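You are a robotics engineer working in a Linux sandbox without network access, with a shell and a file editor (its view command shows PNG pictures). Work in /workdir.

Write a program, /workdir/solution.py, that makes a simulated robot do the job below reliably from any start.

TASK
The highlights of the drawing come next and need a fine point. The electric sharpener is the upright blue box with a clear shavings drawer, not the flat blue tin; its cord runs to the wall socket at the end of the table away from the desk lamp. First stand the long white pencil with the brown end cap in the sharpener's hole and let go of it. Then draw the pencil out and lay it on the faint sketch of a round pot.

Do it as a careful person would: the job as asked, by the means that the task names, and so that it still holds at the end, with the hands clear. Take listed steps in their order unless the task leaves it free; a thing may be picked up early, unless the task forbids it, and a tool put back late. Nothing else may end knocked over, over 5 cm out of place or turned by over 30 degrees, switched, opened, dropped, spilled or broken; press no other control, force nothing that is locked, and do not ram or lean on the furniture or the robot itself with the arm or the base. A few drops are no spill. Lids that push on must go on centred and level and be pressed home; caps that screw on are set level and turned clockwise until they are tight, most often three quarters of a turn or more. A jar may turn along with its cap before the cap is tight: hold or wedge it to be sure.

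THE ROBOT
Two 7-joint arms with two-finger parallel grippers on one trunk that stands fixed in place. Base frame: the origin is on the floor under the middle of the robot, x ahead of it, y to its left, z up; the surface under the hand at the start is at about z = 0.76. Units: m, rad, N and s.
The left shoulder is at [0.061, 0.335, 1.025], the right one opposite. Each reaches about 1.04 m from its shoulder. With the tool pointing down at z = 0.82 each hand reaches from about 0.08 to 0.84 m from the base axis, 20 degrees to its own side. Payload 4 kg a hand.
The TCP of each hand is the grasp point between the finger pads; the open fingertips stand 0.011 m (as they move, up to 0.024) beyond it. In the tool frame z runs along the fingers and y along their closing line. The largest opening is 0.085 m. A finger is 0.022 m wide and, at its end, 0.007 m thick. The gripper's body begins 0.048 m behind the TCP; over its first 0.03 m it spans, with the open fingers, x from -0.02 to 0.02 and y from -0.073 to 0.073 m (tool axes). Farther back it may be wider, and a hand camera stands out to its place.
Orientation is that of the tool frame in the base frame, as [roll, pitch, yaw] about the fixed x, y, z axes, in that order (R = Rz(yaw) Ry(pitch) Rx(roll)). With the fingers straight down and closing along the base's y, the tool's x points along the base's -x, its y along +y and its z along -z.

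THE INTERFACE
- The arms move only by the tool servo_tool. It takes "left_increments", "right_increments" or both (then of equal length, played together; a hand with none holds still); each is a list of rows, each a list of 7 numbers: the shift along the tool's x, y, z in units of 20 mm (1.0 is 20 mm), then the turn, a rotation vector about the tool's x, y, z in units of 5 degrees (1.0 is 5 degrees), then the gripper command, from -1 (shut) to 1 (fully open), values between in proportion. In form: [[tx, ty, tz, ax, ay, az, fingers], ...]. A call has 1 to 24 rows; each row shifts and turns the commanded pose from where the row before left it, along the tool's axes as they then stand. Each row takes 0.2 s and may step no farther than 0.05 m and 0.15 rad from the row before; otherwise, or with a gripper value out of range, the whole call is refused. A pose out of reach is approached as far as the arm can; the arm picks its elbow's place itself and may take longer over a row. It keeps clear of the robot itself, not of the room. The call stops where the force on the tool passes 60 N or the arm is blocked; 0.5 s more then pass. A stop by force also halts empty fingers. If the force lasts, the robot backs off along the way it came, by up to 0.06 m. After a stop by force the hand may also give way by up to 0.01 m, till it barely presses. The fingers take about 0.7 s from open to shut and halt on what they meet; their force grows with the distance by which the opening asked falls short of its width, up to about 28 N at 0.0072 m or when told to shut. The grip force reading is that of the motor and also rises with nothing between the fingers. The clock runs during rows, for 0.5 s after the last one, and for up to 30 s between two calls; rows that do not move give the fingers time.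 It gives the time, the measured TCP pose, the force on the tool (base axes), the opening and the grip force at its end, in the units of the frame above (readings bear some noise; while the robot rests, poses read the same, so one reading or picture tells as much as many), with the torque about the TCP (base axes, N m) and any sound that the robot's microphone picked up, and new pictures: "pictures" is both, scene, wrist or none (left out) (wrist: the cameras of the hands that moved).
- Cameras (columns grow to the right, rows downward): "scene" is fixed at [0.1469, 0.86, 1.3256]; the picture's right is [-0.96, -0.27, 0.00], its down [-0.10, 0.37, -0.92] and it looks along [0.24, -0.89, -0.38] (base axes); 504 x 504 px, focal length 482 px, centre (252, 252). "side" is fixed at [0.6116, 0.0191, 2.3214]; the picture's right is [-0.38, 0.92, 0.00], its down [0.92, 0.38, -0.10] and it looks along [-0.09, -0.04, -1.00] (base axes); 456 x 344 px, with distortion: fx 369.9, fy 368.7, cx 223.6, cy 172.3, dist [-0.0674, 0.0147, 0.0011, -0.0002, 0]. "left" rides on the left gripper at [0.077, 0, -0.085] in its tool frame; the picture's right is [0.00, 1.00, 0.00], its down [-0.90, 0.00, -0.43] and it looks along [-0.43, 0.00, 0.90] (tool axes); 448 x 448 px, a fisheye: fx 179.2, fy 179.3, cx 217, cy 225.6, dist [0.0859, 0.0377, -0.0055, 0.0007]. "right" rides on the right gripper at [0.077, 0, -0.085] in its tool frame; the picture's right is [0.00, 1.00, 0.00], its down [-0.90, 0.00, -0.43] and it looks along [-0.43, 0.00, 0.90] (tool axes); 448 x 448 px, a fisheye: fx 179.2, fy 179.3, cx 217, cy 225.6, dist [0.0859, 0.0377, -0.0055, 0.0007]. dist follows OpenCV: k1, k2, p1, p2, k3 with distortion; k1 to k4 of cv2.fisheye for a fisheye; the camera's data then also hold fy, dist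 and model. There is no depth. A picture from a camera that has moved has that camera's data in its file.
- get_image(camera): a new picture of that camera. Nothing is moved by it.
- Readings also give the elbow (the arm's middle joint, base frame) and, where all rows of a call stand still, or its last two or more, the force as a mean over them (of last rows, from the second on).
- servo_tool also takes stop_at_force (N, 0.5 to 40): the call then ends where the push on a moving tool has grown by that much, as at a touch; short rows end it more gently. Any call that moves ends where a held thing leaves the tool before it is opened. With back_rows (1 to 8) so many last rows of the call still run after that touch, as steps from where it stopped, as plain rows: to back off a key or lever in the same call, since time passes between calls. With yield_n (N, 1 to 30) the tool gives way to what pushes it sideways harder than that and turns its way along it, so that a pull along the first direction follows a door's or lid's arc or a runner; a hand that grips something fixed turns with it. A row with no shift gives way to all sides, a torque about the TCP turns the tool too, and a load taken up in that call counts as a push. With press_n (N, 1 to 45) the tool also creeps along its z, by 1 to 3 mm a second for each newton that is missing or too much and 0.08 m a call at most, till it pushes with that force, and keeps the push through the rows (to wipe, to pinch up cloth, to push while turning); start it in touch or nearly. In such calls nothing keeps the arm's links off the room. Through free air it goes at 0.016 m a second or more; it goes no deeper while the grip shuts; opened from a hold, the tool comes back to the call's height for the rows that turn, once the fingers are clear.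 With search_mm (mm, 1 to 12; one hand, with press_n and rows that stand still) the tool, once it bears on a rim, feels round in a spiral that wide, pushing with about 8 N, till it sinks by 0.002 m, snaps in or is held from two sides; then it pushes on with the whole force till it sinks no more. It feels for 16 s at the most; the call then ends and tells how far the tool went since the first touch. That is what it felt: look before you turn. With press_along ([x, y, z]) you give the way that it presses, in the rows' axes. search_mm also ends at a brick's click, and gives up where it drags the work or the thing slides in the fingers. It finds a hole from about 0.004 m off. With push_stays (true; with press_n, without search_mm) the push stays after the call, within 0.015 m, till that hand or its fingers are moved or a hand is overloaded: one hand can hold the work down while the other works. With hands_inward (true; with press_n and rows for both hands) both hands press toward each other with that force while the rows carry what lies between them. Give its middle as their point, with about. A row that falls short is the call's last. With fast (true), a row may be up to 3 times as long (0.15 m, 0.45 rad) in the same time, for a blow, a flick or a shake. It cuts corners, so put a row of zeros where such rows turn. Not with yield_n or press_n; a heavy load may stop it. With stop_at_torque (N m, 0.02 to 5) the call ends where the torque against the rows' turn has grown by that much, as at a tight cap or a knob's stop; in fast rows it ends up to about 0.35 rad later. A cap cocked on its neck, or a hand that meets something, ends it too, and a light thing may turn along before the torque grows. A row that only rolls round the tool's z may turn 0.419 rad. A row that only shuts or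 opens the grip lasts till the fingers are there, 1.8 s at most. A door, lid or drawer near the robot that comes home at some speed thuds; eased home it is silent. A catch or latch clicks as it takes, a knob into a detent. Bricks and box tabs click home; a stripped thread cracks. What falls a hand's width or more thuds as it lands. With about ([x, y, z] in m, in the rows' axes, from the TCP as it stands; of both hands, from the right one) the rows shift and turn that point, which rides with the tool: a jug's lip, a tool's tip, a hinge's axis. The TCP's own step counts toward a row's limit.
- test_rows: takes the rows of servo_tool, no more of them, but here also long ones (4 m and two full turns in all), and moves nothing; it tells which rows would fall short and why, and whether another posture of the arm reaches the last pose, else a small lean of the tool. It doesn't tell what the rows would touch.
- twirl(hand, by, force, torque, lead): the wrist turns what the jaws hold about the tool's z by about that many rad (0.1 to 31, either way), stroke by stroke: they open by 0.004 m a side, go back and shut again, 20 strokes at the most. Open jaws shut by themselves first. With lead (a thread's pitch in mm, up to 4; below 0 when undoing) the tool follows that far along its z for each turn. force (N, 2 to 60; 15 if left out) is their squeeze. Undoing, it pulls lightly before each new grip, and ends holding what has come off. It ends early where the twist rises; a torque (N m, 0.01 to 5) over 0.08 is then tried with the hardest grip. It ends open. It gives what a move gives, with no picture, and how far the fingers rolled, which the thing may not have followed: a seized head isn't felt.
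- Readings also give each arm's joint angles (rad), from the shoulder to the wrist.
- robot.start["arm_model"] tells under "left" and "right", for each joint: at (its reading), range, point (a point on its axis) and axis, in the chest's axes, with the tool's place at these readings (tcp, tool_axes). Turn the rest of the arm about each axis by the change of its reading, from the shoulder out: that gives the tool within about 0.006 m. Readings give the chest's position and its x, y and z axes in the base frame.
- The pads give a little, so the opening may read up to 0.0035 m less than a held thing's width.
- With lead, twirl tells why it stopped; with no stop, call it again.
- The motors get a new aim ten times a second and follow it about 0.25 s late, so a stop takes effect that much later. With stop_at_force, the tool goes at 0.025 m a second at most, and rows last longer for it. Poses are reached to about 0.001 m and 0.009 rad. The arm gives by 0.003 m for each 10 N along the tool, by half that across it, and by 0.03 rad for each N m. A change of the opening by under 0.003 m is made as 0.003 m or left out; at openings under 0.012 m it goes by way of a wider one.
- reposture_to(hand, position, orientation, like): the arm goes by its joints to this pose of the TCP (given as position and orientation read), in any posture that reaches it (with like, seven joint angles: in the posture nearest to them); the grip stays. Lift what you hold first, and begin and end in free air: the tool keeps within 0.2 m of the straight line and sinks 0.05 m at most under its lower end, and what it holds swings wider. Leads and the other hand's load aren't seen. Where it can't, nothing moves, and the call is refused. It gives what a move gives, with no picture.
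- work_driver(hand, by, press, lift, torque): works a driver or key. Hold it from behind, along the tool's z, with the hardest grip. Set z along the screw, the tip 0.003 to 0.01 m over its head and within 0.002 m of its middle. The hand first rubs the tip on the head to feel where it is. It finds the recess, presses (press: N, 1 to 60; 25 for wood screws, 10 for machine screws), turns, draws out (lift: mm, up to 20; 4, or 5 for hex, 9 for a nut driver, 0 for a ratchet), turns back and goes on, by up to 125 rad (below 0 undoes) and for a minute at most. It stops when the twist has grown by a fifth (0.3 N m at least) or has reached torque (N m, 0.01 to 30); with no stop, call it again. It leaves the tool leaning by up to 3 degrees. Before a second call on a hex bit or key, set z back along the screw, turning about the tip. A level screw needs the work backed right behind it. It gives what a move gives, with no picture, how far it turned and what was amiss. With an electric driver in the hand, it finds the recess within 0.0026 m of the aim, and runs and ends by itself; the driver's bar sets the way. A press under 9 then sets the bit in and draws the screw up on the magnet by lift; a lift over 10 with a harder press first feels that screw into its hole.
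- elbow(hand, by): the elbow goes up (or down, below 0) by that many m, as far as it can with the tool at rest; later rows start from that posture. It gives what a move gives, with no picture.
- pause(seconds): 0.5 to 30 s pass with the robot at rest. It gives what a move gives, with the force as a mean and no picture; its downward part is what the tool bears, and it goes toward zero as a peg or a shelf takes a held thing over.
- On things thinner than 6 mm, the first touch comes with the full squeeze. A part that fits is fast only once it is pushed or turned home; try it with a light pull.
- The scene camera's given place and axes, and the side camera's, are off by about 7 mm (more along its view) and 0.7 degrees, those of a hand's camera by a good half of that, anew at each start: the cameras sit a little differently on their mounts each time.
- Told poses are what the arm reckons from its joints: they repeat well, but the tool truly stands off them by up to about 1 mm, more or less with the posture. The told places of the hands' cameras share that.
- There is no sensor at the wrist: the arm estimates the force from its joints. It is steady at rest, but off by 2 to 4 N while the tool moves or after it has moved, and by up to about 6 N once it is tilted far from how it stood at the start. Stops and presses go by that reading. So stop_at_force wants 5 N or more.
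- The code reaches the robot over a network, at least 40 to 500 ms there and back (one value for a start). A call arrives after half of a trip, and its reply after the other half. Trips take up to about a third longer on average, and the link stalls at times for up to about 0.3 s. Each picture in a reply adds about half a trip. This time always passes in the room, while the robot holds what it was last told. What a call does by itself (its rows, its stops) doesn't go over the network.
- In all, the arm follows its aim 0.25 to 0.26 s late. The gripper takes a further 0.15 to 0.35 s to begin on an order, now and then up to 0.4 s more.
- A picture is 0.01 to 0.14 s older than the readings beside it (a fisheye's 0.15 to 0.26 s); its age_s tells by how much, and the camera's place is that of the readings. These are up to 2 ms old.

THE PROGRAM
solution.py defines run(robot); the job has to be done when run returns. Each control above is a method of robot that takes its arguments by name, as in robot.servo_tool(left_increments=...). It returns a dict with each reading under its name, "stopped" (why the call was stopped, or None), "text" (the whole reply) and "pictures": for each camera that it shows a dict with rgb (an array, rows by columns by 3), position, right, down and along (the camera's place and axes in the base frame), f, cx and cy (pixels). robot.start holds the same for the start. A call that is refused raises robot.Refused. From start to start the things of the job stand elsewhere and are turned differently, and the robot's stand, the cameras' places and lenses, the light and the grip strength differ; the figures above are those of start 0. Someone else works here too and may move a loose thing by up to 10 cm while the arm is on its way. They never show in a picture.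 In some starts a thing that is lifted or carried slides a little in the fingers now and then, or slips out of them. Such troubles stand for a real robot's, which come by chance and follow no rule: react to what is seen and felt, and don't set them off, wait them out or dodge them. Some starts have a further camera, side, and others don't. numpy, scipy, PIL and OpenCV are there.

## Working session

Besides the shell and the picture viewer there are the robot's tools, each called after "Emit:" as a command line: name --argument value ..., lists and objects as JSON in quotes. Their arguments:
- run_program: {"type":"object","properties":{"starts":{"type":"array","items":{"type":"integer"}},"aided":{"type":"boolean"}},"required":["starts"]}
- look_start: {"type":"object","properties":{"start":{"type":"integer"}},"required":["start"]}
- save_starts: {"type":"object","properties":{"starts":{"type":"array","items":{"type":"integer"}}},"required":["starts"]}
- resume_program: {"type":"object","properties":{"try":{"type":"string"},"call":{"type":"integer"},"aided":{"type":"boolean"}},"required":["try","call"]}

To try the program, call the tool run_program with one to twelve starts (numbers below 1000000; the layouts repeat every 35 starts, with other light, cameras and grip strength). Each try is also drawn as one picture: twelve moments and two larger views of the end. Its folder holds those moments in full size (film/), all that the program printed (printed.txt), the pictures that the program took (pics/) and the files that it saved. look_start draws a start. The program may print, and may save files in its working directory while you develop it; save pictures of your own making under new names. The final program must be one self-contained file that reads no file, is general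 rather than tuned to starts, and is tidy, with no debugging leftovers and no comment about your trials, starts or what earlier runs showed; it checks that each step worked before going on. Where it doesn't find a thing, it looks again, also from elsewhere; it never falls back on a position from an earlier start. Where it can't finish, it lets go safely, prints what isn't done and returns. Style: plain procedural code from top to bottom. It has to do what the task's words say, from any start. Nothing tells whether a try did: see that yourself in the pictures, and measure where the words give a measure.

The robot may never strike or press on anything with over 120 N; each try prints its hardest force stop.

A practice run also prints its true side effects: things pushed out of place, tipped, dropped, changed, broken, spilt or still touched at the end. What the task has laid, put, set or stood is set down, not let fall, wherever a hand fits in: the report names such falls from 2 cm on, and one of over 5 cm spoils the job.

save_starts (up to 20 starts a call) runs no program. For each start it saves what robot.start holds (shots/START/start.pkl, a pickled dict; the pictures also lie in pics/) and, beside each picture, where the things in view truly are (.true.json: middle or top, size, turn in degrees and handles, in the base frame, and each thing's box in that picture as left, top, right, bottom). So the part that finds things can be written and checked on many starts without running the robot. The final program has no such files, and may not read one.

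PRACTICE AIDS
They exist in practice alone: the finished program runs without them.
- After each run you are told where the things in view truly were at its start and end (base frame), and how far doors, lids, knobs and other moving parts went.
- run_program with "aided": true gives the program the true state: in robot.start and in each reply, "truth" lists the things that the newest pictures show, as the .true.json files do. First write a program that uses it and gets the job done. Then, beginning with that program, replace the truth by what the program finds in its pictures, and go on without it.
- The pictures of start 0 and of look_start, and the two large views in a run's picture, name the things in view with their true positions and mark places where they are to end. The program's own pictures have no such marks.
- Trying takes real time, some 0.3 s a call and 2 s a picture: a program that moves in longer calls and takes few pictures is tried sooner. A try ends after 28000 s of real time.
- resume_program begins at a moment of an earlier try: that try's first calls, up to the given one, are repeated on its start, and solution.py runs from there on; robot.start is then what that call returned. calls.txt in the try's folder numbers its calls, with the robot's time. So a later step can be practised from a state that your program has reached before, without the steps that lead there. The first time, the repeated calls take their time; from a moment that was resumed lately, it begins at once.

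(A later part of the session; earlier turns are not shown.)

```bash
cd /workdir && cat dev/final.py
```

```text
"""Stand the white pencil in the electric sharpener, let go, draw it out and lay it on the pot sketch.

The right hand does the job. The left hand watches the sheets, and takes over where the pencil
lies out of the right hand's reach. Lengths are in m, angles in rad, places in the base frame.
"""
from types import SimpleNamespace

import cv2
import numpy as np
from scipy.ndimage import gaussian_filter1d, minimum_filter1d
from scipy.optimize import least_squares
from scipy.spatial.transform import Rotation

UP = np.array([0.0, 0.0, 1.0])
DOWN = np.pi / 2                  # pitch of a tool that points straight down
TABLE = 0.76

# The gripper, in its tool frame.
OPEN = 0.085
FINGERTIP = 0.0237                # beyond the TCP, with the fingers nearly shut
PINCH = 0.020                     # where the pencil's axis crosses the tool's z
WRIST = 0.3095                    # behind the TCP
CAMERA = np.array([0.077, 0.0, -0.085])

# The pencil. Places on it count from the end with the cap.
LENGTH, RADIUS = 0.162, 0.0036
BARREL_START, BARREL_END = 0.0203, 0.1435
GRIP_TO_INSERT, GRIP_TO_DRAW = 0.053, 0.037
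SLANT = np.radians(30)            # of the grip that draws it out: gives the reach to the sketch
PAINT = np.array([                # place, red, green, blue
    [0.0000, 0.35, 0.30, 0.22], [0.0030, 0.66, 0.54, 0.36], [0.0162, 0.66, 0.54, 0.36],    # cap
    [0.0178, 0.27, 0.25, 0.22], [0.0192, 0.27, 0.25, 0.22],                                # black band
    [0.0215, 1.00, 1.00, 1.00], [0.0350, 1.00, 1.00, 1.00], [0.0400, 0.72, 0.72, 0.72],    # neck, print
    [0.0950, 1.00, 1.00, 1.00], [0.1430, 1.00, 1.00, 1.00],                                # barrel
    [0.1480, 0.88, 0.70, 0.52], [0.1560, 1.00, 1.00, 0.90]])                               # wood, point
FAINT_MATCH, CLEAR_MATCH = 2.3, 3.2

# The sharpener.
MOUTH_HEIGHT, HOLE_DEPTH = 0.867, 0.042

# Where a hand looks from: x, y towards its own side, z, pitch.
PARK = (0.48, 0.48, 1.08, 1.25)
TABLE_VIEWS = [(0.36, 0.10, 1.02, DOWN), (0.40, 0.33, 1.00, DOWN), (0.56, 0.03, 1.00, DOWN),
               (0.60, 0.30, 1.00, DOWN), (0.76, 0.30, 1.05, 1.1), (0.72, 0.02, 1.02, 1.1)]
SHARPENER_VIEWS = [(0.64, 0.24, 1.00, 0.8), (0.66, 0.40, 1.02, 0.8), (0.66, 0.06, 1.02, 0.8)]
SHEET_VIEWS = [PARK, (0.55, 0.28, 1.10, 1.3), (0.58, 0.36, 1.00, 1.1)]


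class Setback(Exception):
    """A step did not work out."""


# ---------------------------------------------------------------- geometry

def unit(v):
    return v / np.linalg.norm(v, axis=-1, keepdims=True)


def wrap(angle):
    return (angle + np.pi) % (2 * np.pi) - np.pi


def level(heading):
    return np.stack([np.cos(heading), np.sin(heading), np.zeros_like(heading)], -1)


def tool(heading, pitch):
    """Axes of a tool that points along the heading, pitched down, its fingers side by side."""
    z = level(heading) * np.cos(pitch) - UP * np.sin(pitch)
    x = level(heading) * np.sin(pitch) + UP * np.cos(pitch)
    return np.column_stack([x, np.cross(z, x), z])


def heading_of(axes):
    return np.arctan2(axes[0, 1], -axes[1, 1])


def bearing(hand, point):
    return np.arctan2(point[1] - hand.shoulder[1], point[0] - hand.shoulder[0])


def grid(centre, z, half, step):
    """A level square of points round the centre."""
    ticks = np.arange(-round(half / step), round(half / step) + 1) * step
    return np.stack(np.broadcast_arrays(centre[0] + ticks[:, None], centre[1] + ticks, z), -1)


def on_table(point, axes):
    """The TCP's place at which the fingertips touch the table and pinch at the point."""
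    x, y, _ = point - PINCH * axes[:, 2]
    return np.array([x, y, TABLE - FINGERTIP * axes[2, 2] + 0.011 * abs(axes[2, 0])])


def stretch(hand, position, axes):
    return np.linalg.norm(position - WRIST * axes[:, 2] - hand.shoulder)


def reaches(hand, position, axes):
    """Whether the hand gets there from above, clear of the other shoulder."""
    other_shoulder = hand.shoulder * [1, -1, 1]
    return (stretch(hand, position, axes) > 0.268
            and stretch(hand, position + 0.08 * UP, axes) < 0.715
            and np.linalg.norm((position - other_shoulder)[:2]) > 0.35)


# ---------------------------------------------------------------- motion

def new_hand(robot, name):
    side = 1 if name == "left" else -1
    hand = SimpleNamespace(robot=robot, name=name, side=side, reading=robot.start, opening=OPEN,
                           shoulder=np.array([0.061, 0.335 * side, 1.025]), mount=None, grip=None)
    hand.aim = pose(hand)
    return hand


def pose(hand):
    return (np.array(hand.reading[hand.name + "_position"]),
            Rotation.from_euler("xyz", hand.reading[hand.name + "_orientation"]).as_matrix())


def holds(hand):
    return hand.opening == 0 and 0.003 < hand.reading[hand.name + "_width"] < 0.011


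def play(hand, steps, **stop):
    """Run steps of shift and turn with the present opening, till one of them is stopped."""
    rows = [[*map(float, step), 2 * hand.opening / OPEN - 1] for step in steps]
    for first in range(0, len(rows), 24):
        hand.reading = hand.robot.servo_tool(**{hand.name + "_increments": rows[first:first + 24]}, **stop)
        if hand.reading["stopped"]:
            return


def fingers(hand, opening):
    hand.opening = opening
    play(hand, np.zeros((1, 6)))


def wrist_spin(hand, position, axes):
    """The roll that brings a large change of heading, the way round that the last joint allows."""
    turn = wrap(heading_of(axes) - heading_of(hand.aim[1]))
    if abs(turn) < 1.0:
        return 0.0
    joints = hand.reading[hand.name + "_joint angles"]
    swing = wrap(bearing(hand, position) - bearing(hand, hand.aim[0]))
    end = -hand.side * (joints[6] + joints[4] * np.cos(joints[5])) + turn - swing
    return end - wrap(end) - turn


def move(hand, position, axes, step=0.04, **stop):
    """Go in a straight line from the last commanded pose, and come to rest."""
    origin, first = hand.aim[0], Rotation.from_matrix(hand.aim[1])
    way, spin = position - origin, wrist_spin(hand, position, axes) * UP
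    turn = (first.inv() * Rotation.from_matrix(axes) * Rotation.from_rotvec(-spin)).as_rotvec()
    count = int(max(np.linalg.norm(way) / step, (np.linalg.norm(turn) + abs(spin[2])) / 0.13)) + 1
    shares = np.linspace(0, 1, count + 1)[:, None]
    frames = first * Rotation.from_rotvec(shares * turn) * Rotation.from_rotvec(shares * spin)
    steps = np.hstack([frames[:-1].inv().apply(way / count) / 0.02,
                       (frames[:-1].inv() * frames[1:]).as_rotvec() / np.radians(5)])
    play(hand, np.vstack([steps, np.zeros((2, 6))]), **stop)
    hand.aim = position, axes
    if hand.reading["stopped"] and stop:
        share = np.clip((pose(hand)[0] - origin) @ way / (way @ way), 0, 1)
        hand.aim = origin + share * way, axes
    elif hand.reading["stopped"]:
        hand.aim = pose(hand)
        raise Setback(hand.reading["stopped"])


def reposture(hand, position, axes):
    """Go by the joints to the pose: with the elbow on top if there is a way, else in any posture."""
    towards = bearing(hand, position)
    plain = [-hand.side * towards, 0.4, 0, 1.5, 0, 1.1, -hand.side * wrap(heading_of(axes) - towards)]
    goal = dict(hand=hand.name, position=position.tolist(),
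                orientation=Rotation.from_matrix(axes).as_euler("xyz").tolist())
    try:
        hand.reading = hand.robot.reposture_to(**goal, like=list(map(float, plain)))
    except hand.robot.Refused:
        hand.reading = hand.robot.reposture_to(**goal)
    hand.aim = position, axes
    if hand.reading["stopped"]:
        hand.aim = pose(hand)
        raise Setback(hand.reading["stopped"])


def travel(hand, position, axes):
    """Move through free air and make sure of arriving, with the pencil if one is gripped."""
    move(hand, position, axes)
    reached, turned = pose(hand)
    if np.linalg.norm(reached - position) > 0.006 or Rotation.from_matrix(turned.T @ axes).magnitude() > 0.04:
        reposture(hand, position, axes)
    if hand.opening == 0 and not holds(hand):
        raise Setback("the pencil slipped out of the fingers")


def view_pose(hand, view):
    x, y, z, pitch = view
    return np.array([x, y * hand.side, z]), tool(0.0, pitch)


def rise(hand, height):
    position, axes = hand.aim
    if position[2] < height:
        move(hand, np.array([*position[:2], height]), axes, step=0.02)


def unwind(hand, view):
    """Take the empty hand to a view, open and in a plain posture."""
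    position, axes = view_pose(hand, view)
    if np.linalg.norm(hand.aim[0] - position) < 0.001:
        return
    rise(hand, 0.98)
    hand.opening = OPEN
    try:
        reposture(hand, position, axes)
    except hand.robot.Refused:
        move(hand, position, axes)
    fingers(hand, OPEN)


def touch_table(hand, position, axes):
    """Feel down to where the fingertips should meet the table; tell whether they met anything."""
    move(hand, position + 0.006 * UP, axes, step=0.01, stop_at_force=10)
    for _ in range(2):
        move(hand, position - 0.008 * UP, axes, step=0.001, stop_at_force=5)
        if not hand.reading["stopped"]:
            move(hand, position, axes)
            return False
        if pose(hand)[0][2] < position[2] + 0.003:
            break
    return True


# ---------------------------------------------------------------- cameras

def mounted(pic, mount):
    """The picture with its camera's place and axes, corrected by the mount's shift and turn."""
    axes = np.column_stack([pic["right"], pic["down"], pic["along"]])
    return dict(pic, rgb=pic["rgb"].astype(np.float32), origin=pic["position"] + axes @ mount[:3],
                axes=axes @ Rotation.from_rotvec(mount[3:]).as_matrix())


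def look(hand):
    pic = hand.robot.get_image(camera=hand.name)["pictures"][hand.name]
    return mounted(pic, np.zeros(6) if hand.mount is None else hand.mount)


def fisheye(pic, angle):
    return angle * np.polyval([*pic["dist"][::-1], 1.0], angle ** 2)


def project(pic, points):
    x, y, z = np.moveaxis((points - pic["origin"]) @ pic["axes"], -1, 0)
    off_axis = np.maximum(np.hypot(x, y), 1e-9)
    scale = fisheye(pic, np.minimum(np.arctan2(off_axis, z), 1.6)) / off_axis
    return np.stack([pic["cx"] + pic["f"] * x * scale, pic["cy"] + pic["fy"] * y * scale], -1)


def table_points(pic, pixels):
    x, y = ((pixels - [pic["cx"], pic["cy"]]) / [pic["f"], pic["fy"]]).T
    off_axis, angles = np.maximum(np.hypot(x, y), 1e-9), np.linspace(0, 1.5, 600)
    angle = np.interp(off_axis, fisheye(pic, angles), angles)
    rays = np.c_[x / off_axis * np.sin(angle), y / off_axis * np.sin(angle), np.cos(angle)] @ pic["axes"].T
    return pic["origin"] + rays * (TABLE - pic["origin"][2]) / rays[:, 2:]


def colours(pic, points):
    """What the picture shows at each point of an array of points."""
    pixels = project(pic, points).astype(np.float32).reshape(-1, points.shape[-2], 2)
    parts = np.array_split(pixels, len(pixels) // 30000 + 1)
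    return np.vstack([cv2.remap(pic["rgb"], part, None, cv2.INTER_LINEAR) for part in parts]).reshape(points.shape)


def fit_mount(pics):
    """The camera's shift and turn on its mount that make the views of the table agree."""
    points = grid(pics[0]["origin"], TABLE, 0.36, 0.0015)
    maps, masks = [], []
    for pic in pics:
        grey = np.log(colours(pic, points).mean(-1) + 20)
        maps.append(np.clip(128 + 200 * (grey - cv2.GaussianBlur(grey, (0, 0), 10)), 0, 255).astype(np.uint8))
        u, v = np.moveaxis((project(pic, points) - [pic["cx"], pic["cy"]]) / pic["f"], -1, 0)
        above_fingers = (np.hypot(u, v) < 1.13) & (v < 0.05)
        masks.append(cv2.erode(above_fingers.astype(np.uint8), np.ones((25, 25)), borderValue=0))
    matches = []
    for i, j in zip(*np.tril_indices(len(pics), -1)):
        corners = cv2.goodFeaturesToTrack(cv2.GaussianBlur(maps[i], (0, 0), 1.5), 80, 0.03, 10,
                                          mask=masks[i] & masks[j], blockSize=9)
        if corners is None:
            continue
        twins, found, _ = cv2.calcOpticalFlowPyrLK(maps[i], maps[j], corners, None, winSize=(21, 21), maxLevel=2)
        pixels = [project(pics[k], points[0, 0] + 0.0015 * np.pad(cells[found > 0][:, ::-1], ((0, 0), (0, 1))))
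                  for k, cells in ((i, corners), (j, twins))]
        matches.append((i, j, *pixels))
    if sum(len(match[2]) for match in matches) < 40:
        return None

    def misfit(mount):
        views = [mounted(pic, mount) for pic in pics]
        return np.concatenate([(project(views[j], table_points(views[i], a)) - b).ravel() for i, j, a, b in matches])

    fit = least_squares(misfit, np.zeros(6), loss="soft_l1", f_scale=0.2, x_scale=0.003)
    return fit.x if np.median(abs(fit.fun)) < 0.6 else None


def calibrate(hand):
    """Swing the hand about its camera, over the table, to learn how the camera sits."""
    if hand.mount is not None:
        return
    for station in ([0.58, 0.17 * hand.side, 1.04], [0.62, 0.26 * hand.side, 1.06]):
        pics = []
        for heading, pitch in ((0.3, DOWN), (1.8, DOWN), (-1.2, DOWN), (0.0, 0.8)):
            axes = tool(-hand.side * heading, pitch)
            travel(hand, station - axes @ CAMERA, axes)
            pics.append(look(hand))
        hand.mount = fit_mount(pics)
        if hand.mount is not None:
            return
    raise Setback(f"the {hand.name} camera could not be calibrated")


# ---------------------------------------------------------------- seeing

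def paint(stations):
    return np.stack([np.interp(stations, PAINT[:, 0], channel) for channel in PAINT.T[1:]], -1)


def pencil_match(pic, places, step):
    """For lying pencils (x, y, yaw): the contrast that each explains, and its ratio to the misfit."""
    stations = np.r_[-0.01:0.036:step, 0.04:0.14:3 * step, 0.14:0.174:1.5 * step]
    centres = np.c_[places[:, :2], np.full(len(places), TABLE + RADIUS)][:, None]
    axes = level(places[:, 2:])
    across = unit(np.cross(axes, centres - pic["origin"]))
    lines = np.stack([colours(pic, centres + (stations[:, None] - LENGTH / 2) * axes + offset * across)
                      for offset in (-0.0075, 0.0075, -0.002, 0.002)])
    ground = lines[:2, ..., :1].max(0)
    light = np.median(ground, 1, keepdims=True).clip(150)
    sides, middle = np.split(lines / ground.clip(0.8 * light, 1.15 * light), 2)
    cover = np.interp(stations, [-0.002, 0.001, 0.149, 0.163], [0, 1, 1, 0])[:, None]
    expected, seen = cover * (0.93 * paint(stations) - sides.mean(0)), middle - sides.mean(0)
    sharpness = ((seen * expected).mean((0, 2, 3)) / ((expected ** 2).mean((1, 2)) + 1e-6)).clip(0.6, 1.1)
    misfit = ((seen - sharpness[:, None, None] * expected) ** 2).mean((0, 2, 3))
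    ridge = middle - middle.clip(sides.min(0), sides.max(0))
    explained = (ridge * expected).mean((0, 2, 3)).clip(0) * sharpness
    return explained, explained / (misfit + 0.002)


def lying_pencil(pic, around, half):
    """The best match in a square of the table: its score and (x, y, yaw from cap to point)."""
< truncated lines 350-422 >
...)

    red, green, _ = np.moveaxis(np.log(rgb + 20), -1, 0)
    inner_edge = ring(red, 0.011, 0.002) - ring(red, 0.015, 0.002)
    outer_edge = ring(green, 0.026, 0.003) - ring(green, 0.018, 0.002)
    teal = (rgb[..., 1:].min(-1) - rgb[..., 0]).clip(0) / (rgb.max(-1) + 20)
    dome = ring(teal, 0.026, 0.003)
    inside = abs(points[..., :2] - around[:2]).max(-1) <= half
    score = inner_edge * (outer_edge > 0.25) * (dome > 0.04) * inside
    return points.reshape(-1, 3)[score.argmax()] if score.max() > 0.12 else None


def ring_shows(pic, mouth, heading):
    """Whether the light ring lies inside the dark one where it should, on that side of the mouth."""
    spokes = level(heading + np.linspace(-0.7, 0.7, 9))
    light, dark = colours(pic, mouth + np.array([0.0105, 0.0165])[:, None, None] * spokes).mean(-1)
    return np.sum(light > 1.4 * dark) >= 3


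def is_wood(rgb):
    return (rgb[..., 2] < 0.55 * rgb[..., 0]) & (rgb[..., 0] > 80)


def sketch_in(pic):
    """The middle of the A4 sheet on the table whose drawing is faint, not dark or missing, or None."""
    points = grid([0.65, 0.25], TABLE, 0.65, 0.002)
    rgb = colours(pic, points)
    paper = ((rgb[..., 2] > 0.7 * rgb[..., 0]) & (rgb[..., 2] > 90)).astype(np.uint8)
    paper = cv2.morphologyEx(paper, cv2.MORPH_OPEN, np.ones((5, 5)))
    grey = cv2.GaussianBlur(rgb.mean(-1), (0, 0), 1) + 1
    ink = 1 - grey / cv2.morphologyEx(grey, cv2.MORPH_CLOSE, np.ones((21, 21)))
    sheets = []
    for outline in cv2.findContours(paper, cv2.RETR_EXTERNAL, cv2.CHAIN_APPROX_SIMPLE)[0]:
        middle, size, turn = cv2.minAreaRect(outline)
        if abs(0.002 * np.sort(size) - [0.21, 0.297]).max() > 0.03:
            continue
        boxes = [cv2.boxPoints((middle, np.add(size, margin), turn)).astype(np.int32) for margin in (-16, 4, 16)]
        inside, sheet, outside = (cv2.fillConvexPoly(np.zeros_like(paper), box, 1) > 0 for box in boxes)
        broad, fine = np.percentile(ink[inside], [96, 99])
        if is_wood(rgb[outside & ~sheet]).mean() > 0.5 and broad < 0.19 and fine > 0.042:
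            sheets.append((broad, points[round(middle[1]), round(middle[0])]))
    return max(sheets, key=lambda found: found[0])[1] if sheets else None


def bare_spot(pic):
    """The place in easy reach of both hands with the most bare wood round it."""
    points = grid([0.38, 0.0], TABLE, 0.24, 0.004)
    room = cv2.distanceTransform(is_wood(colours(pic, points)).astype(np.uint8), cv2.DIST_L2, 5)
    in_reach = (abs(points[..., :2] - [0.38, 0.0]) < [0.03, 0.08]).all(-1)
    return points[in_reach][room[in_reach].argmax()]


# ---------------------------------------------------------------- looking about

def pencil_near(hand, place):
    score, pencil = lying_pencil(look(hand), place, 0.14)
    return pencil if score > FAINT_MATCH else None


def find_pencil(right, left):
    """Search the table with one hand after the other; a faint match counts only if none is clear."""
    matches = []
    for hand, other in ((right, left), (left, right)):
        unwind(other, PARK)
        unwind(hand, TABLE_VIEWS[0])
        for view in TABLE_VIEWS:
            travel(hand, *view_pose(hand, view))
            pic = look(hand)
            matches.append(lying_pencil(pic, pic["origin"], 0.36))
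            if matches[-1][0] > CLEAR_MATCH:
                return matches[-1][1]
    unwind(left, PARK)
    score, pencil = max(matches, key=lambda match: match[0])
    return pencil if score > FAINT_MATCH else None


def find_sketch(left):
    for view in SHEET_VIEWS:
        unwind(left, view)
        sketch = sketch_in(look(left))
        if sketch is not None:
            break
    unwind(left, PARK)
    if sketch is None:
        raise Setback("the pot sketch was not found")
    return sketch


def measure_mouth(hand, mouth):
    """Fix the mouth by close views from two sides, anew if it is not where it was expected."""
    for _ in range(3):
        heading, rays = bearing(hand, mouth), []
        for side in (-0.08, 0.08):
            travel(hand, mouth + 0.13 * UP - 0.08 * level(heading) + side * level(heading + np.pi / 2),
                   tool(heading, 0.5))
            pic = look(hand)
            seen = mouth_in(pic, mouth, 0.14, 0.001)
            seen = seen if seen is None else mouth_in(pic, seen, 0.002, 0.0002)
            if seen is not None:
                rays.append((seen, unit(seen - pic["origin"])))
        if not rays:
            return None
        expected, mouth = mouth, rays[-1][0]
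        agree = len(rays) == 2 and np.linalg.norm(mouth - rays[0][0]) < 0.004
        if agree and np.linalg.norm(mouth - expected) < 0.02:
            squares = [np.eye(3) - np.outer(ray, ray) for _, ray in rays]
            return np.linalg.solve(sum(squares), sum(square @ seen for square, (seen, _) in zip(squares, rays)))
    return None


def find_mouth(hand):
    for view in SHARPENER_VIEWS:
        travel(hand, *view_pose(hand, view))
        mouth = mouth_in(look(hand), hand.aim[0] + [0.22, 0, 0], 0.32, 0.001)
        mouth = mouth if mouth is None else measure_mouth(hand, mouth)
        if mouth is not None:
            return mouth
    raise Setback("the sharpener's hole was not found")


def find_standing_pencil(hand, mouth):
    """Look at the hole, level and from above, for the pencil standing free in it."""
    heading, pics = bearing(hand, mouth), []
    for back, up, pitch in ((0.07, 0.067, 0.0), (0.04, 0.105, 0.5)):
        travel(hand, mouth - back * level(heading) + up * UP, tool(heading, pitch))
        pics.append(look(hand))
    return standing_pencil(pics, mouth)


# ---------------------------------------------------------------- handling the pencil

def picking_pose(pencil, station, turn, pitch):
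    axes = tool(pencil[2] + turn, pitch)
    return on_table(np.array([*pencil[:2], TABLE]) + (station - LENGTH / 2) * level(pencil[2]), axes), axes


def laying_pose(hand, place, pitch, lead):
    """An easy pose that lays the pencil's middle, which is lead ahead of the pinch, on the place."""
    options = []
    for heading in bearing(hand, place) + np.linspace(-2.8, 2.8, 29):
        axes = tool(heading, pitch)
        position = on_table(place - lead * level(heading), axes)
        if reaches(hand, position, axes):
            effort = abs(stretch(hand, position, axes) - 0.5) + 0.01 * abs(wrap(heading - heading_of(hand.aim[1])))
            options.append((effort, position, axes))
    return min(options, key=lambda option: option[0])[1:] if options else None


def pick_up(hand, pencil, station, turn, pitch):
    """Pinch the lying pencil at the station and lift it, looking again twice on the way down."""
    position, axes = picking_pose(pencil, station, turn, pitch)
    inward = 0.03 if stretch(hand, position, axes) > 0.65 else 0.0
    travel(hand, position + 0.18 * UP + inward * unit(hand.shoulder - position), axes)
    for height, opening, slack in ((0.075, OPEN, 0.025), (0.018, 0.026, 0.006)):
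        hand.opening = opening
        move(hand, position + height * UP, axes, stop_at_force=12)
        seen = pencil_near(hand, pencil)
        if seen is None or np.linalg.norm(seen[:2] - pencil[:2]) > slack:
            raise Setback("the pencil is not where it was seen")
        pencil = seen
        position, axes = picking_pose(pencil, station, turn, pitch)
    move(hand, position + 0.012 * UP, axes)
    touch_table(hand, position, axes)
    if pose(hand)[0][2] > position[2] + 0.009:
        raise Setback("the fingers did not get down to the pencil")
    fingers(hand, 0)
    hand.grip = pitch, (LENGTH / 2 - station) * np.cos(turn)
    if not holds(hand):
        raise Setback("the fingers missed the pencil")
    rise(hand, 0.88)


def set_down(hand, place):
    """Lay the held pencil on the place and let go; give where it is then seen to lie."""
    position, axes = laying_pose(hand, place, *hand.grip)
    travel(hand, np.array([0.48, 0.04 * hand.side, 0.95]), tool(heading_of(axes), DOWN))
    travel(hand, position + 0.08 * UP, axes)
    move(hand, position + 0.025 * UP, axes, step=0.02)
    if not touch_table(hand, position, axes) or pose(hand)[0][2] > position[2] + 0.009:
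        raise Setback("there is no clear table under the pencil")
    move(hand, hand.aim[0] + 0.0025 * UP, axes)
    fingers(hand, 0.026)
    move(hand, position + 0.04 * UP, axes, step=0.01)
    hand.opening = OPEN
    move(hand, position + 0.05 * UP - 0.04 * axes[:, 2], axes)
    return pencil_near(hand, place)


def shift(right, left, pencil, places):
    """Take the lying pencil to the first of the places that one hand can serve in one grip."""
    for place in places:
        for pitch in (DOWN, 1.2, 0.9):
            for hand, other in ((right, left), (left, right)):
                for turn in (np.pi, 0.0):
                    if (reaches(hand, *picking_pose(pencil, LENGTH / 2, turn, pitch))
                            and laying_pose(hand, place, pitch, 0.0) is not None):
                        unwind(other, PARK)
                        unwind(hand, TABLE_VIEWS[0])
                        calibrate(hand)
                        pick_up(hand, pencil, LENGTH / 2, turn, pitch)
                        return set_down(hand, place)
    raise Setback("the pencil lies out of reach")


def hold_over(hand, target, point, axes):
    """Bring a point of the tool frame to the target, making up for the arm's give."""
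    move(hand, target - axes @ point, axes, step=0.005)
    for _ in range(4):
        position, turned = pose(hand)
        error = target - position - turned @ point
        if np.linalg.norm(error) < 0.001:
            break
        move(hand, hand.aim[0] + 0.7 * error, axes)


def insert(hand, mouth):
    """Lower the held pencil to the hole's floor and let go. After a miss, allow for a crooked grip."""
    heading = bearing(hand, mouth)
    axes = tool(heading, 0.0)
    travel(hand, mouth + 0.028 * UP - axes @ [GRIP_TO_INSERT - LENGTH, 0, PINCH], axes)
    for missed in (False, True):
        along, sideways, tilt = held_pencil(hand) * [1, missed, missed]
        if abs(along + LENGTH - GRIP_TO_INSERT) > 0.015:
            raise Setback("the pencil has slid too far in the fingers")
        axes = tool(heading, tilt)
        hold_over(hand, mouth + 0.007 * UP, np.array([along, sideways, PINCH - tilt * along]), axes)
        over = hand.aim[0]
        floor = over - (0.007 + HOLE_DEPTH) * UP
        move(hand, floor + 0.005 * UP, axes, step=0.002, stop_at_force=6)
        if pose(hand)[0][2] < floor[2] + 0.008:
            move(hand, floor - 0.009 * UP, axes, step=0.001, stop_at_force=5)
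            if abs(pose(hand)[0][2] - floor[2]) < 0.006 and ring_shows(look(hand), mouth, heading + np.pi):
                fingers(hand, OPEN)
                hand.reading = hand.robot.pause(seconds=2)
                return
        move(hand, over, axes, step=0.005)
    raise Setback("the pencil did not go into the hole")


def draw_out(hand, cap, axis):
    """Take the standing pencil with a slanted grip and pull it out along its length."""
    ahead = level(bearing(hand, cap))
    ahead = unit(ahead - axis * (ahead @ axis))
    z = ahead * np.cos(SLANT) + axis * np.sin(SLANT)
    x = ahead * np.sin(SLANT) - axis * np.cos(SLANT)
    axes = np.column_stack([x, np.cross(z, x), z])
    position = cap + GRIP_TO_DRAW * axis - (PINCH - 0.0015) * z
    hand.opening = 0.03
    move(hand, position - 0.03 * z, axes)
    move(hand, position, axes, step=0.01)
    fingers(hand, 0)
    hand.grip = DOWN + SLANT, GRIP_TO_DRAW - LENGTH / 2
    if not holds(hand):
        raise Setback("the fingers missed the standing pencil")
    move(hand, position - (HOLE_DEPTH + 0.03) * axis, axes, step=0.005)
    travel(hand, np.array([0.6, 0.15 * hand.side, 1.02]), tool(-0.3 * hand.side, 1.2))


def let_go(hand, spot):
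    """Put down on the bare spot whatever the hand holds, and get it up and away."""
    try:
        if holds(hand):
            rise(hand, 1.03)
            set_down(hand, spot)
        elif hand.opening == 0:
            fingers(hand, 0.026)
        unwind(hand, PARK)
    except (Setback, hand.robot.Refused) as trouble:
        print("Setback:", trouble)


# ---------------------------------------------------------------- the job

def run(robot):
    left, right = new_hand(robot, "left"), new_hand(robot, "right")
    spot = None                       # bare table, for changing the grip or the hand
    pencil = None                     # where the pencil was last seen lying
    mouth = None                      # the hole, while the pencil may stand in it
    stood, setbacks = False, 0

    for _ in range(32):
        try:
            if right.mount is None:
                unwind(left, PARK)
                unwind(right, TABLE_VIEWS[0])
                spot = bare_spot(look(right))
                calibrate(right)
            elif holds(right):
                mouth = find_mouth(right)
                insert(right, mouth)
            elif mouth is not None:
                standing = find_standing_pencil(right, mouth)
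                if standing is None:
                    mouth = None
                    raise Setback("the pencil is not seen standing in the hole")
                stood = True
                draw_out(right, *standing)
                mouth, sketch = None, find_sketch(left)
                pencil = set_down(right, sketch if laying_pose(right, sketch, *right.grip) else spot)
            elif pencil is None:
                pencil = find_pencil(right, left)
                if pencil is None:
                    mouth = find_mouth(right)
            elif stood:
                unwind(left, PARK)
                unwind(right, PARK)
                sketch = find_sketch(left)
                if np.linalg.norm(pencil[:2] - sketch[:2]) < 0.04:
                    print("Done: the pencil stood in the sharpener and now lies on the pot sketch.")
                    return
                pencil = shift(right, left, pencil, [sketch, spot])
            elif reaches(right, *picking_pose(pencil, GRIP_TO_INSERT, np.pi, DOWN)):
                unwind(left, PARK)
                pick_up(right, pencil, GRIP_TO_INSERT, np.pi, DOWN)
                pencil = None
                travel(right, np.array([0.44, -0.1, 0.9]), tool(0.2, DOWN))
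            else:
                pencil = shift(right, left, pencil, [spot])
        except (Setback, robot.Refused) as trouble:
            print("Setback:", trouble)
            pencil, setbacks = None, setbacks + 1
            mouth = None if holds(right) else mouth
            for hand in (right, left):
                let_go(hand, spot)
            if setbacks == 8:
                break

    for hand in (right, left):
        let_go(hand, spot)
    print("Not done: the pencil was not laid on the pot sketch"
          + ("." if stood else ", nor seen standing in the sharpener."))
```

```bash
cd /workdir; cat dev/build.sh; cat dev/dbg.py; ls; ls dev
```

```text
#!/bin/sh
cd /workdir && cat dev/final.py $@ > solution.py && python3 -c "import ast;ast.parse(open('solution.py').read())" && echo built


# ======== practice-only logging ========
import pickle as _pk, time as _tm
np.set_printoptions(precision=4, suppress=True, linewidth=220)
_L=[]; _S={'n':0,'truth':{},'r':None}
def _say(*a):
    _L.append(' '.join(map(str,a))); open('log.txt','w').write('\n'.join(_L)+'\n')
class _Spy:
    def __init__(s,r): s._r=r; s.start=r.start; s.Refused=r.Refused; s._truth(r.start)
    def _truth(s,r):
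        for t in r.get('truth') or []:
            n=t['name']; c=np.array(t.get('top') if n=='sharpener' else t.get('centre',t.get('top'))); old=_S['truth'].get(n)
            if n=='white charcoal pencil': _say('   TRUE pencil',c,t.get('yaw'),t.get('tilt'))
            elif old is not None and 'charcoal' not in n and np.linalg.norm(c-old)>0.004: _say('   TRUE MOVED',n,old,c)
            elif old is None and n in('sharpener','pot sketch'): _say('   TRUE',n,c)
            _S['truth'][n]=c
    def __getattr__(s,name):
        f=getattr(s._r,name)
        def call(**k):
            try: r=f(**k)
            except s.Refused as e: _say('  REFUSED',name,e); raise
            if name=='get_image':
                _S['n']+=1; r['state']=_S['r']; _pk.dump(r,open('p%03d.pkl'%_S['n'],'wb')); _say('  pic',_S['n'],k['camera']); s._truth(r)
            else:
                _S['r']={a:b for a,b in r.items() if a not in('pictures','truth','arm_model')}
                h=k.get('hand') or ('left' if 'left_increments' in k else 'right')
                _say('  ',name[:6],h[0],'t',r['time_s'],r[h+'_position'],'F',r[h+'_ft_force'],'w',r[h+'_width'],'q',np.round(r[h+'_joint angles'],2).tolist(),(r['stopped'] or '')[:110])
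            return r
        return call
def _short(v):
    if isinstance(v,dict): return 'pic'
    if isinstance(v,(tuple,list)): return '('+', '.join(_short(x) for x in v)+')'
    if isinstance(v,SimpleNamespace): return v.name
    return str(np.round(v,4)) if isinstance(v,(np.ndarray,float)) and np.size(v)<8 else ('M' if isinstance(v,np.ndarray) else str(v))
def _wrap(n,entry):
    f=globals()[n]
    def g(*a,**k):
        if entry: _say('>>',n,_short(a))
        t=_tm.process_time()
        try: r=f(*a,**k)
        except Setback as e: _say('!!',n,e); raise
        if not entry: _say('==',n,_short(r),'%.1fs'%(_tm.process_time()-t))
        return r
    globals()[n]=g
for _n in 'fit_mount lying_pencil held_pencil standing_pencil mouth_in ring_shows sketch_in bare_spot measure_mouth touch_table'.split(): _wrap(_n,False)
for _n in 'find_pencil find_sketch find_mouth find_standing_pencil pick_up set_down shift insert draw_out let_go reposture'.split(): _wrap(_n,True)
_run=run
def run(robot):
    _run(_Spy(robot)); print('time',_S['r']['time_s'])
dev
pics
runs
shots
solution.py
start0
view
base.py
build.sh
cam.py
dbg.py
ds.py
e1.py
e2.py
e3.py
e9.py
f.py
final.py
final_v1.py
final_v2.py
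hs.py
kin.py
lg.py
ly.py
mos.py
see.py
sm.py
summ.py
t1.py
t10.py
t11.py
t12.py
t13.py
t14.py
t15.py
t16.py
t16h.py
t17.py
t18.py
t18r.py
t19.py
t2.py
t20.py
t21.py
t22.py
t23.py
t24.py
t25.py
t3.py
t4.py
t5.py
t6.py
t7.py
t8.py
t9.py
vis.py
z.py
```

```bash
cd /workdir && sed -n 345,428p dev/final.py
```

```text
def lying_pencil(pic, around, half):
    """The best match in a square of the table: its score and (x, y, yaw from cap to point)."""
    points = grid(around, TABLE + RADIUS, half, 0.002)
    red, _, blue = np.moveaxis(colours(pic, points), -1, 0)
    disc = cv2.getStructuringElement(cv2.MORPH_ELLIPSE, (9, 9))
    cap_like = np.min([cv2.dilate(red, disc) - red, cv2.dilate(blue, disc, iterations=2) - blue,
                       1.5 * (red - blue)], 0)
    cap_like *= cap_like == cv2.dilate(cap_like, np.ones((3, 3)))
    caps = points.reshape(-1, 3)[np.argsort(-cap_like.ravel())[:300]]
    yaws = np.arange(0, 2 * np.pi, 0.04)
    guesses = caps[:, None] + (LENGTH / 2 - 0.01) * level(yaws)
    guesses[..., 2] = yaws
    scores = pencil_match(pic, guesses.reshape(-1, 3), 0.007)[1].reshape(len(caps), -1)
    nudges = np.mgrid[-2:3, -2:3, -2:3].reshape(3, -1).T * [1, 1, 6]
    places = []
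    for i in np.argsort(-scores.max(1))[:12]:
        place = guesses[i, scores[i].argmax()]
        for step in (0.002, 0.002, 0.001, 0.0005):
            tries = place + step * nudges
            place = tries[np.prod(pencil_match(pic, tries, 0.0015), 0).argmax()]
        places.append(place)
    scores = pencil_match(pic, np.array(places), 0.0015)[1]
    return scores.max(), places[scores.argmax()]


def held_pencil(hand):
    """For a square grip: the point's x and y in the tool frame, and the pencil's tilt out of -x.

    The camera sees both ends of the barrel past the fingers; their known distance gives the tilt.
    """
    pic, (position, axes) = look(hand), pose(hand)
    x, y, surface = np.arange(0.07, -0.135, -0.00025), np.arange(-32, 33) * 0.00025, PINCH - RADIUS
    strip = colours(pic, position + np.stack(np.broadcast_arrays(x[:, None], y, surface), -1) @ axes.T)
    red, _, blue = strip[:, 24:41].mean(1).T
    start = np.argmax(gaussian_filter1d(blue, 3, order=1) * (x > 0.01))
    white, barrel = 2 * blue - red, BARREL_END - BARREL_START
    drop = minimum_filter1d(white, 61, origin=30) - np.roll(gaussian_filter1d(white, 6), -20)
    rough = np.argmax(np.where(abs(x[start] - x - barrel) < 0.025, drop, -np.inf))
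    end = rough + np.argmin(gaussian_filter1d(white, 5, order=1)[rough:rough + 24])
    edges = gaussian_filter1d(strip[end - 40:end - 8].min(-1).mean(0), 2, order=1)
    sideways = y[18 + np.argmax(edges[4:-32].clip(0) * -edges[32:-4])]
    eye = (pic["origin"] - position) @ axes
    tilts, ray = np.linspace(-0.2, 0.2, 401), x[[start, end], None] - eye[0]
    ends = eye[0] + ray * (surface - eye[2] - tilts * eye[0]) / (surface - eye[2] + tilts * ray)
    tilt = tilts[np.argmin(abs((ends[0] - ends[1]) * np.hypot(1, tilts) - barrel))]
    return np.array([x[start] + BARREL_START - LENGTH, sideways, tilt])


def standing_pencil(pics, mouth):
    """The cap end's place and the direction to the point of a pencil seated in the hole, or None."""
    stations = np.arange(0.003, 0.034, 0.001)
    lean_x, lean_y, lift = np.mgrid[-0.2:0.2:0.006, -0.2:0.2:0.006, -0.003:0.0031:0.001].reshape(3, -1, 1, 1)
    axes = -unit(np.concatenate([lean_x, lean_y, np.ones_like(lift)], -1))
    caps = mouth - 0.015 * UP - (LENGTH - HOLE_DEPTH + 0.015 + lift) * axes
    misfits = []
    for pic in pics:
        across = unit(np.cross(axes, caps - pic["origin"]))
        facing = np.cross(axes, across)
        lines = [caps + stations[:, None] * axes + RADIUS * (np.cos(a) * facing + np.sin(a) * across)
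                 for a in (-0.7, 0.0, 0.7)]
        light = np.hstack([np.log((colours(pic, line) + 5) / paint(stations)) for line in lines])
        misfits.append(light.std(1).mean(1))
    best = np.argmin(np.sum(misfits, 0))
    return (caps[best, 0], axes[best, 0]) if np.mean(misfits, 0)[best] < 0.29 else None


def mouth_in(pic, around, half, step):
    """The sharpener's mouth (a light ring in a dark ring in a teal dome) in a square, or None."""
    points = grid(around, MOUTH_HEIGHT, half + 0.032, step)
    rgb = colours(pic, points)
    distance = np.linalg.norm(grid([0, 0], 0, 0.032, step), axis=-1)

    def ring(image, radius, width):
        weights = np.exp(-((distance - radius) / width) ** 2)
        return cv2.filter2D(image, -1, weights / weights.sum())

    red, green, _ = np.moveaxis(np.log(rgb + 20), -1, 0)
    inner_edge = ring(red, 0.011, 0.002) - ring(red, 0.015, 0.002)
    outer_edge = ring(green, 0.026, 0.003) - ring(green, 0.018, 0.002)
    teal = (rgb[..., 1:].min(-1) - rgb[..., 0]).clip(0) / (rgb.max(-1) + 20)
    dome = ring(teal, 0.026, 0.003)
    inside = abs(points[..., :2] - around[:2]).max(-1) <= half
```

```bash
cd /workdir && dev/build.sh dev/dbg.py && cat dev/sm.py dev/lg.py
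```

```text
built
import sys,re,glob
for f in sorted(glob.glob('/workdir/runs/%s_start*/log.txt'%sys.argv[1])):
    out=[]
    for l in open(f):
        l=l.rstrip()
        if l.startswith('== lying'): out.append('L%.1f'%float(l.split('(')[1].split(',')[0]))
        elif l.startswith('== held'): v=re.findall(r'-?\d+\.\d*',l); out.append('h(%.0f,%.1f°)'%(float(v[0])*1000,float(v[2])*57.3))
        elif l.startswith('!!'): out.append('['+l+']')
        elif 'MOVED' in l and 'charcoal' not in l: out.append('{'+l.strip()[11:]+'}')
        elif 'REFUSED' in l: out.append('REFUSED')
        elif l.startswith('>> ') and l.split()[1] in('shift','pick_up','insert','set_down','draw_out','let_go'): out.append(l.split()[1]+(':'+l.split()[2][1] if l.split()[1] in('pick_up','set_down') else ''))
        elif l.startswith('== ') and (' None' in l or 'False' in l): out.append('NO-'+l.split()[1])
        elif l.startswith('== measure'): out.append('mouth')
    print(f.split('/')[-2],' '.join(out))
import sys,re
last=None; pic=''
for l in open('/workdir/runs/%s/log.txt'%sys.argv[1]):
    l=l.rstrip()
    if 'MOVED' in l and 'charcoal' in l: continue
    if l.startswith('  pic'): pic=l.split()[1]; continue
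    if 'TRUE pencil' in l:
        if l==last: continue
        last=l
    if re.match(r'   (servo_|repost|pause)',l) and (len(sys.argv)<3) and 'stopped' not in l: continue
    if re.match(r'   (servo_|repost|pause)',l) and (len(sys.argv)<3) and 'as much as was asked' in l: continue
    if l.startswith('>> repost'): continue
    print((l+(' #'+pic if l.startswith('==') else ''))[:230])
```

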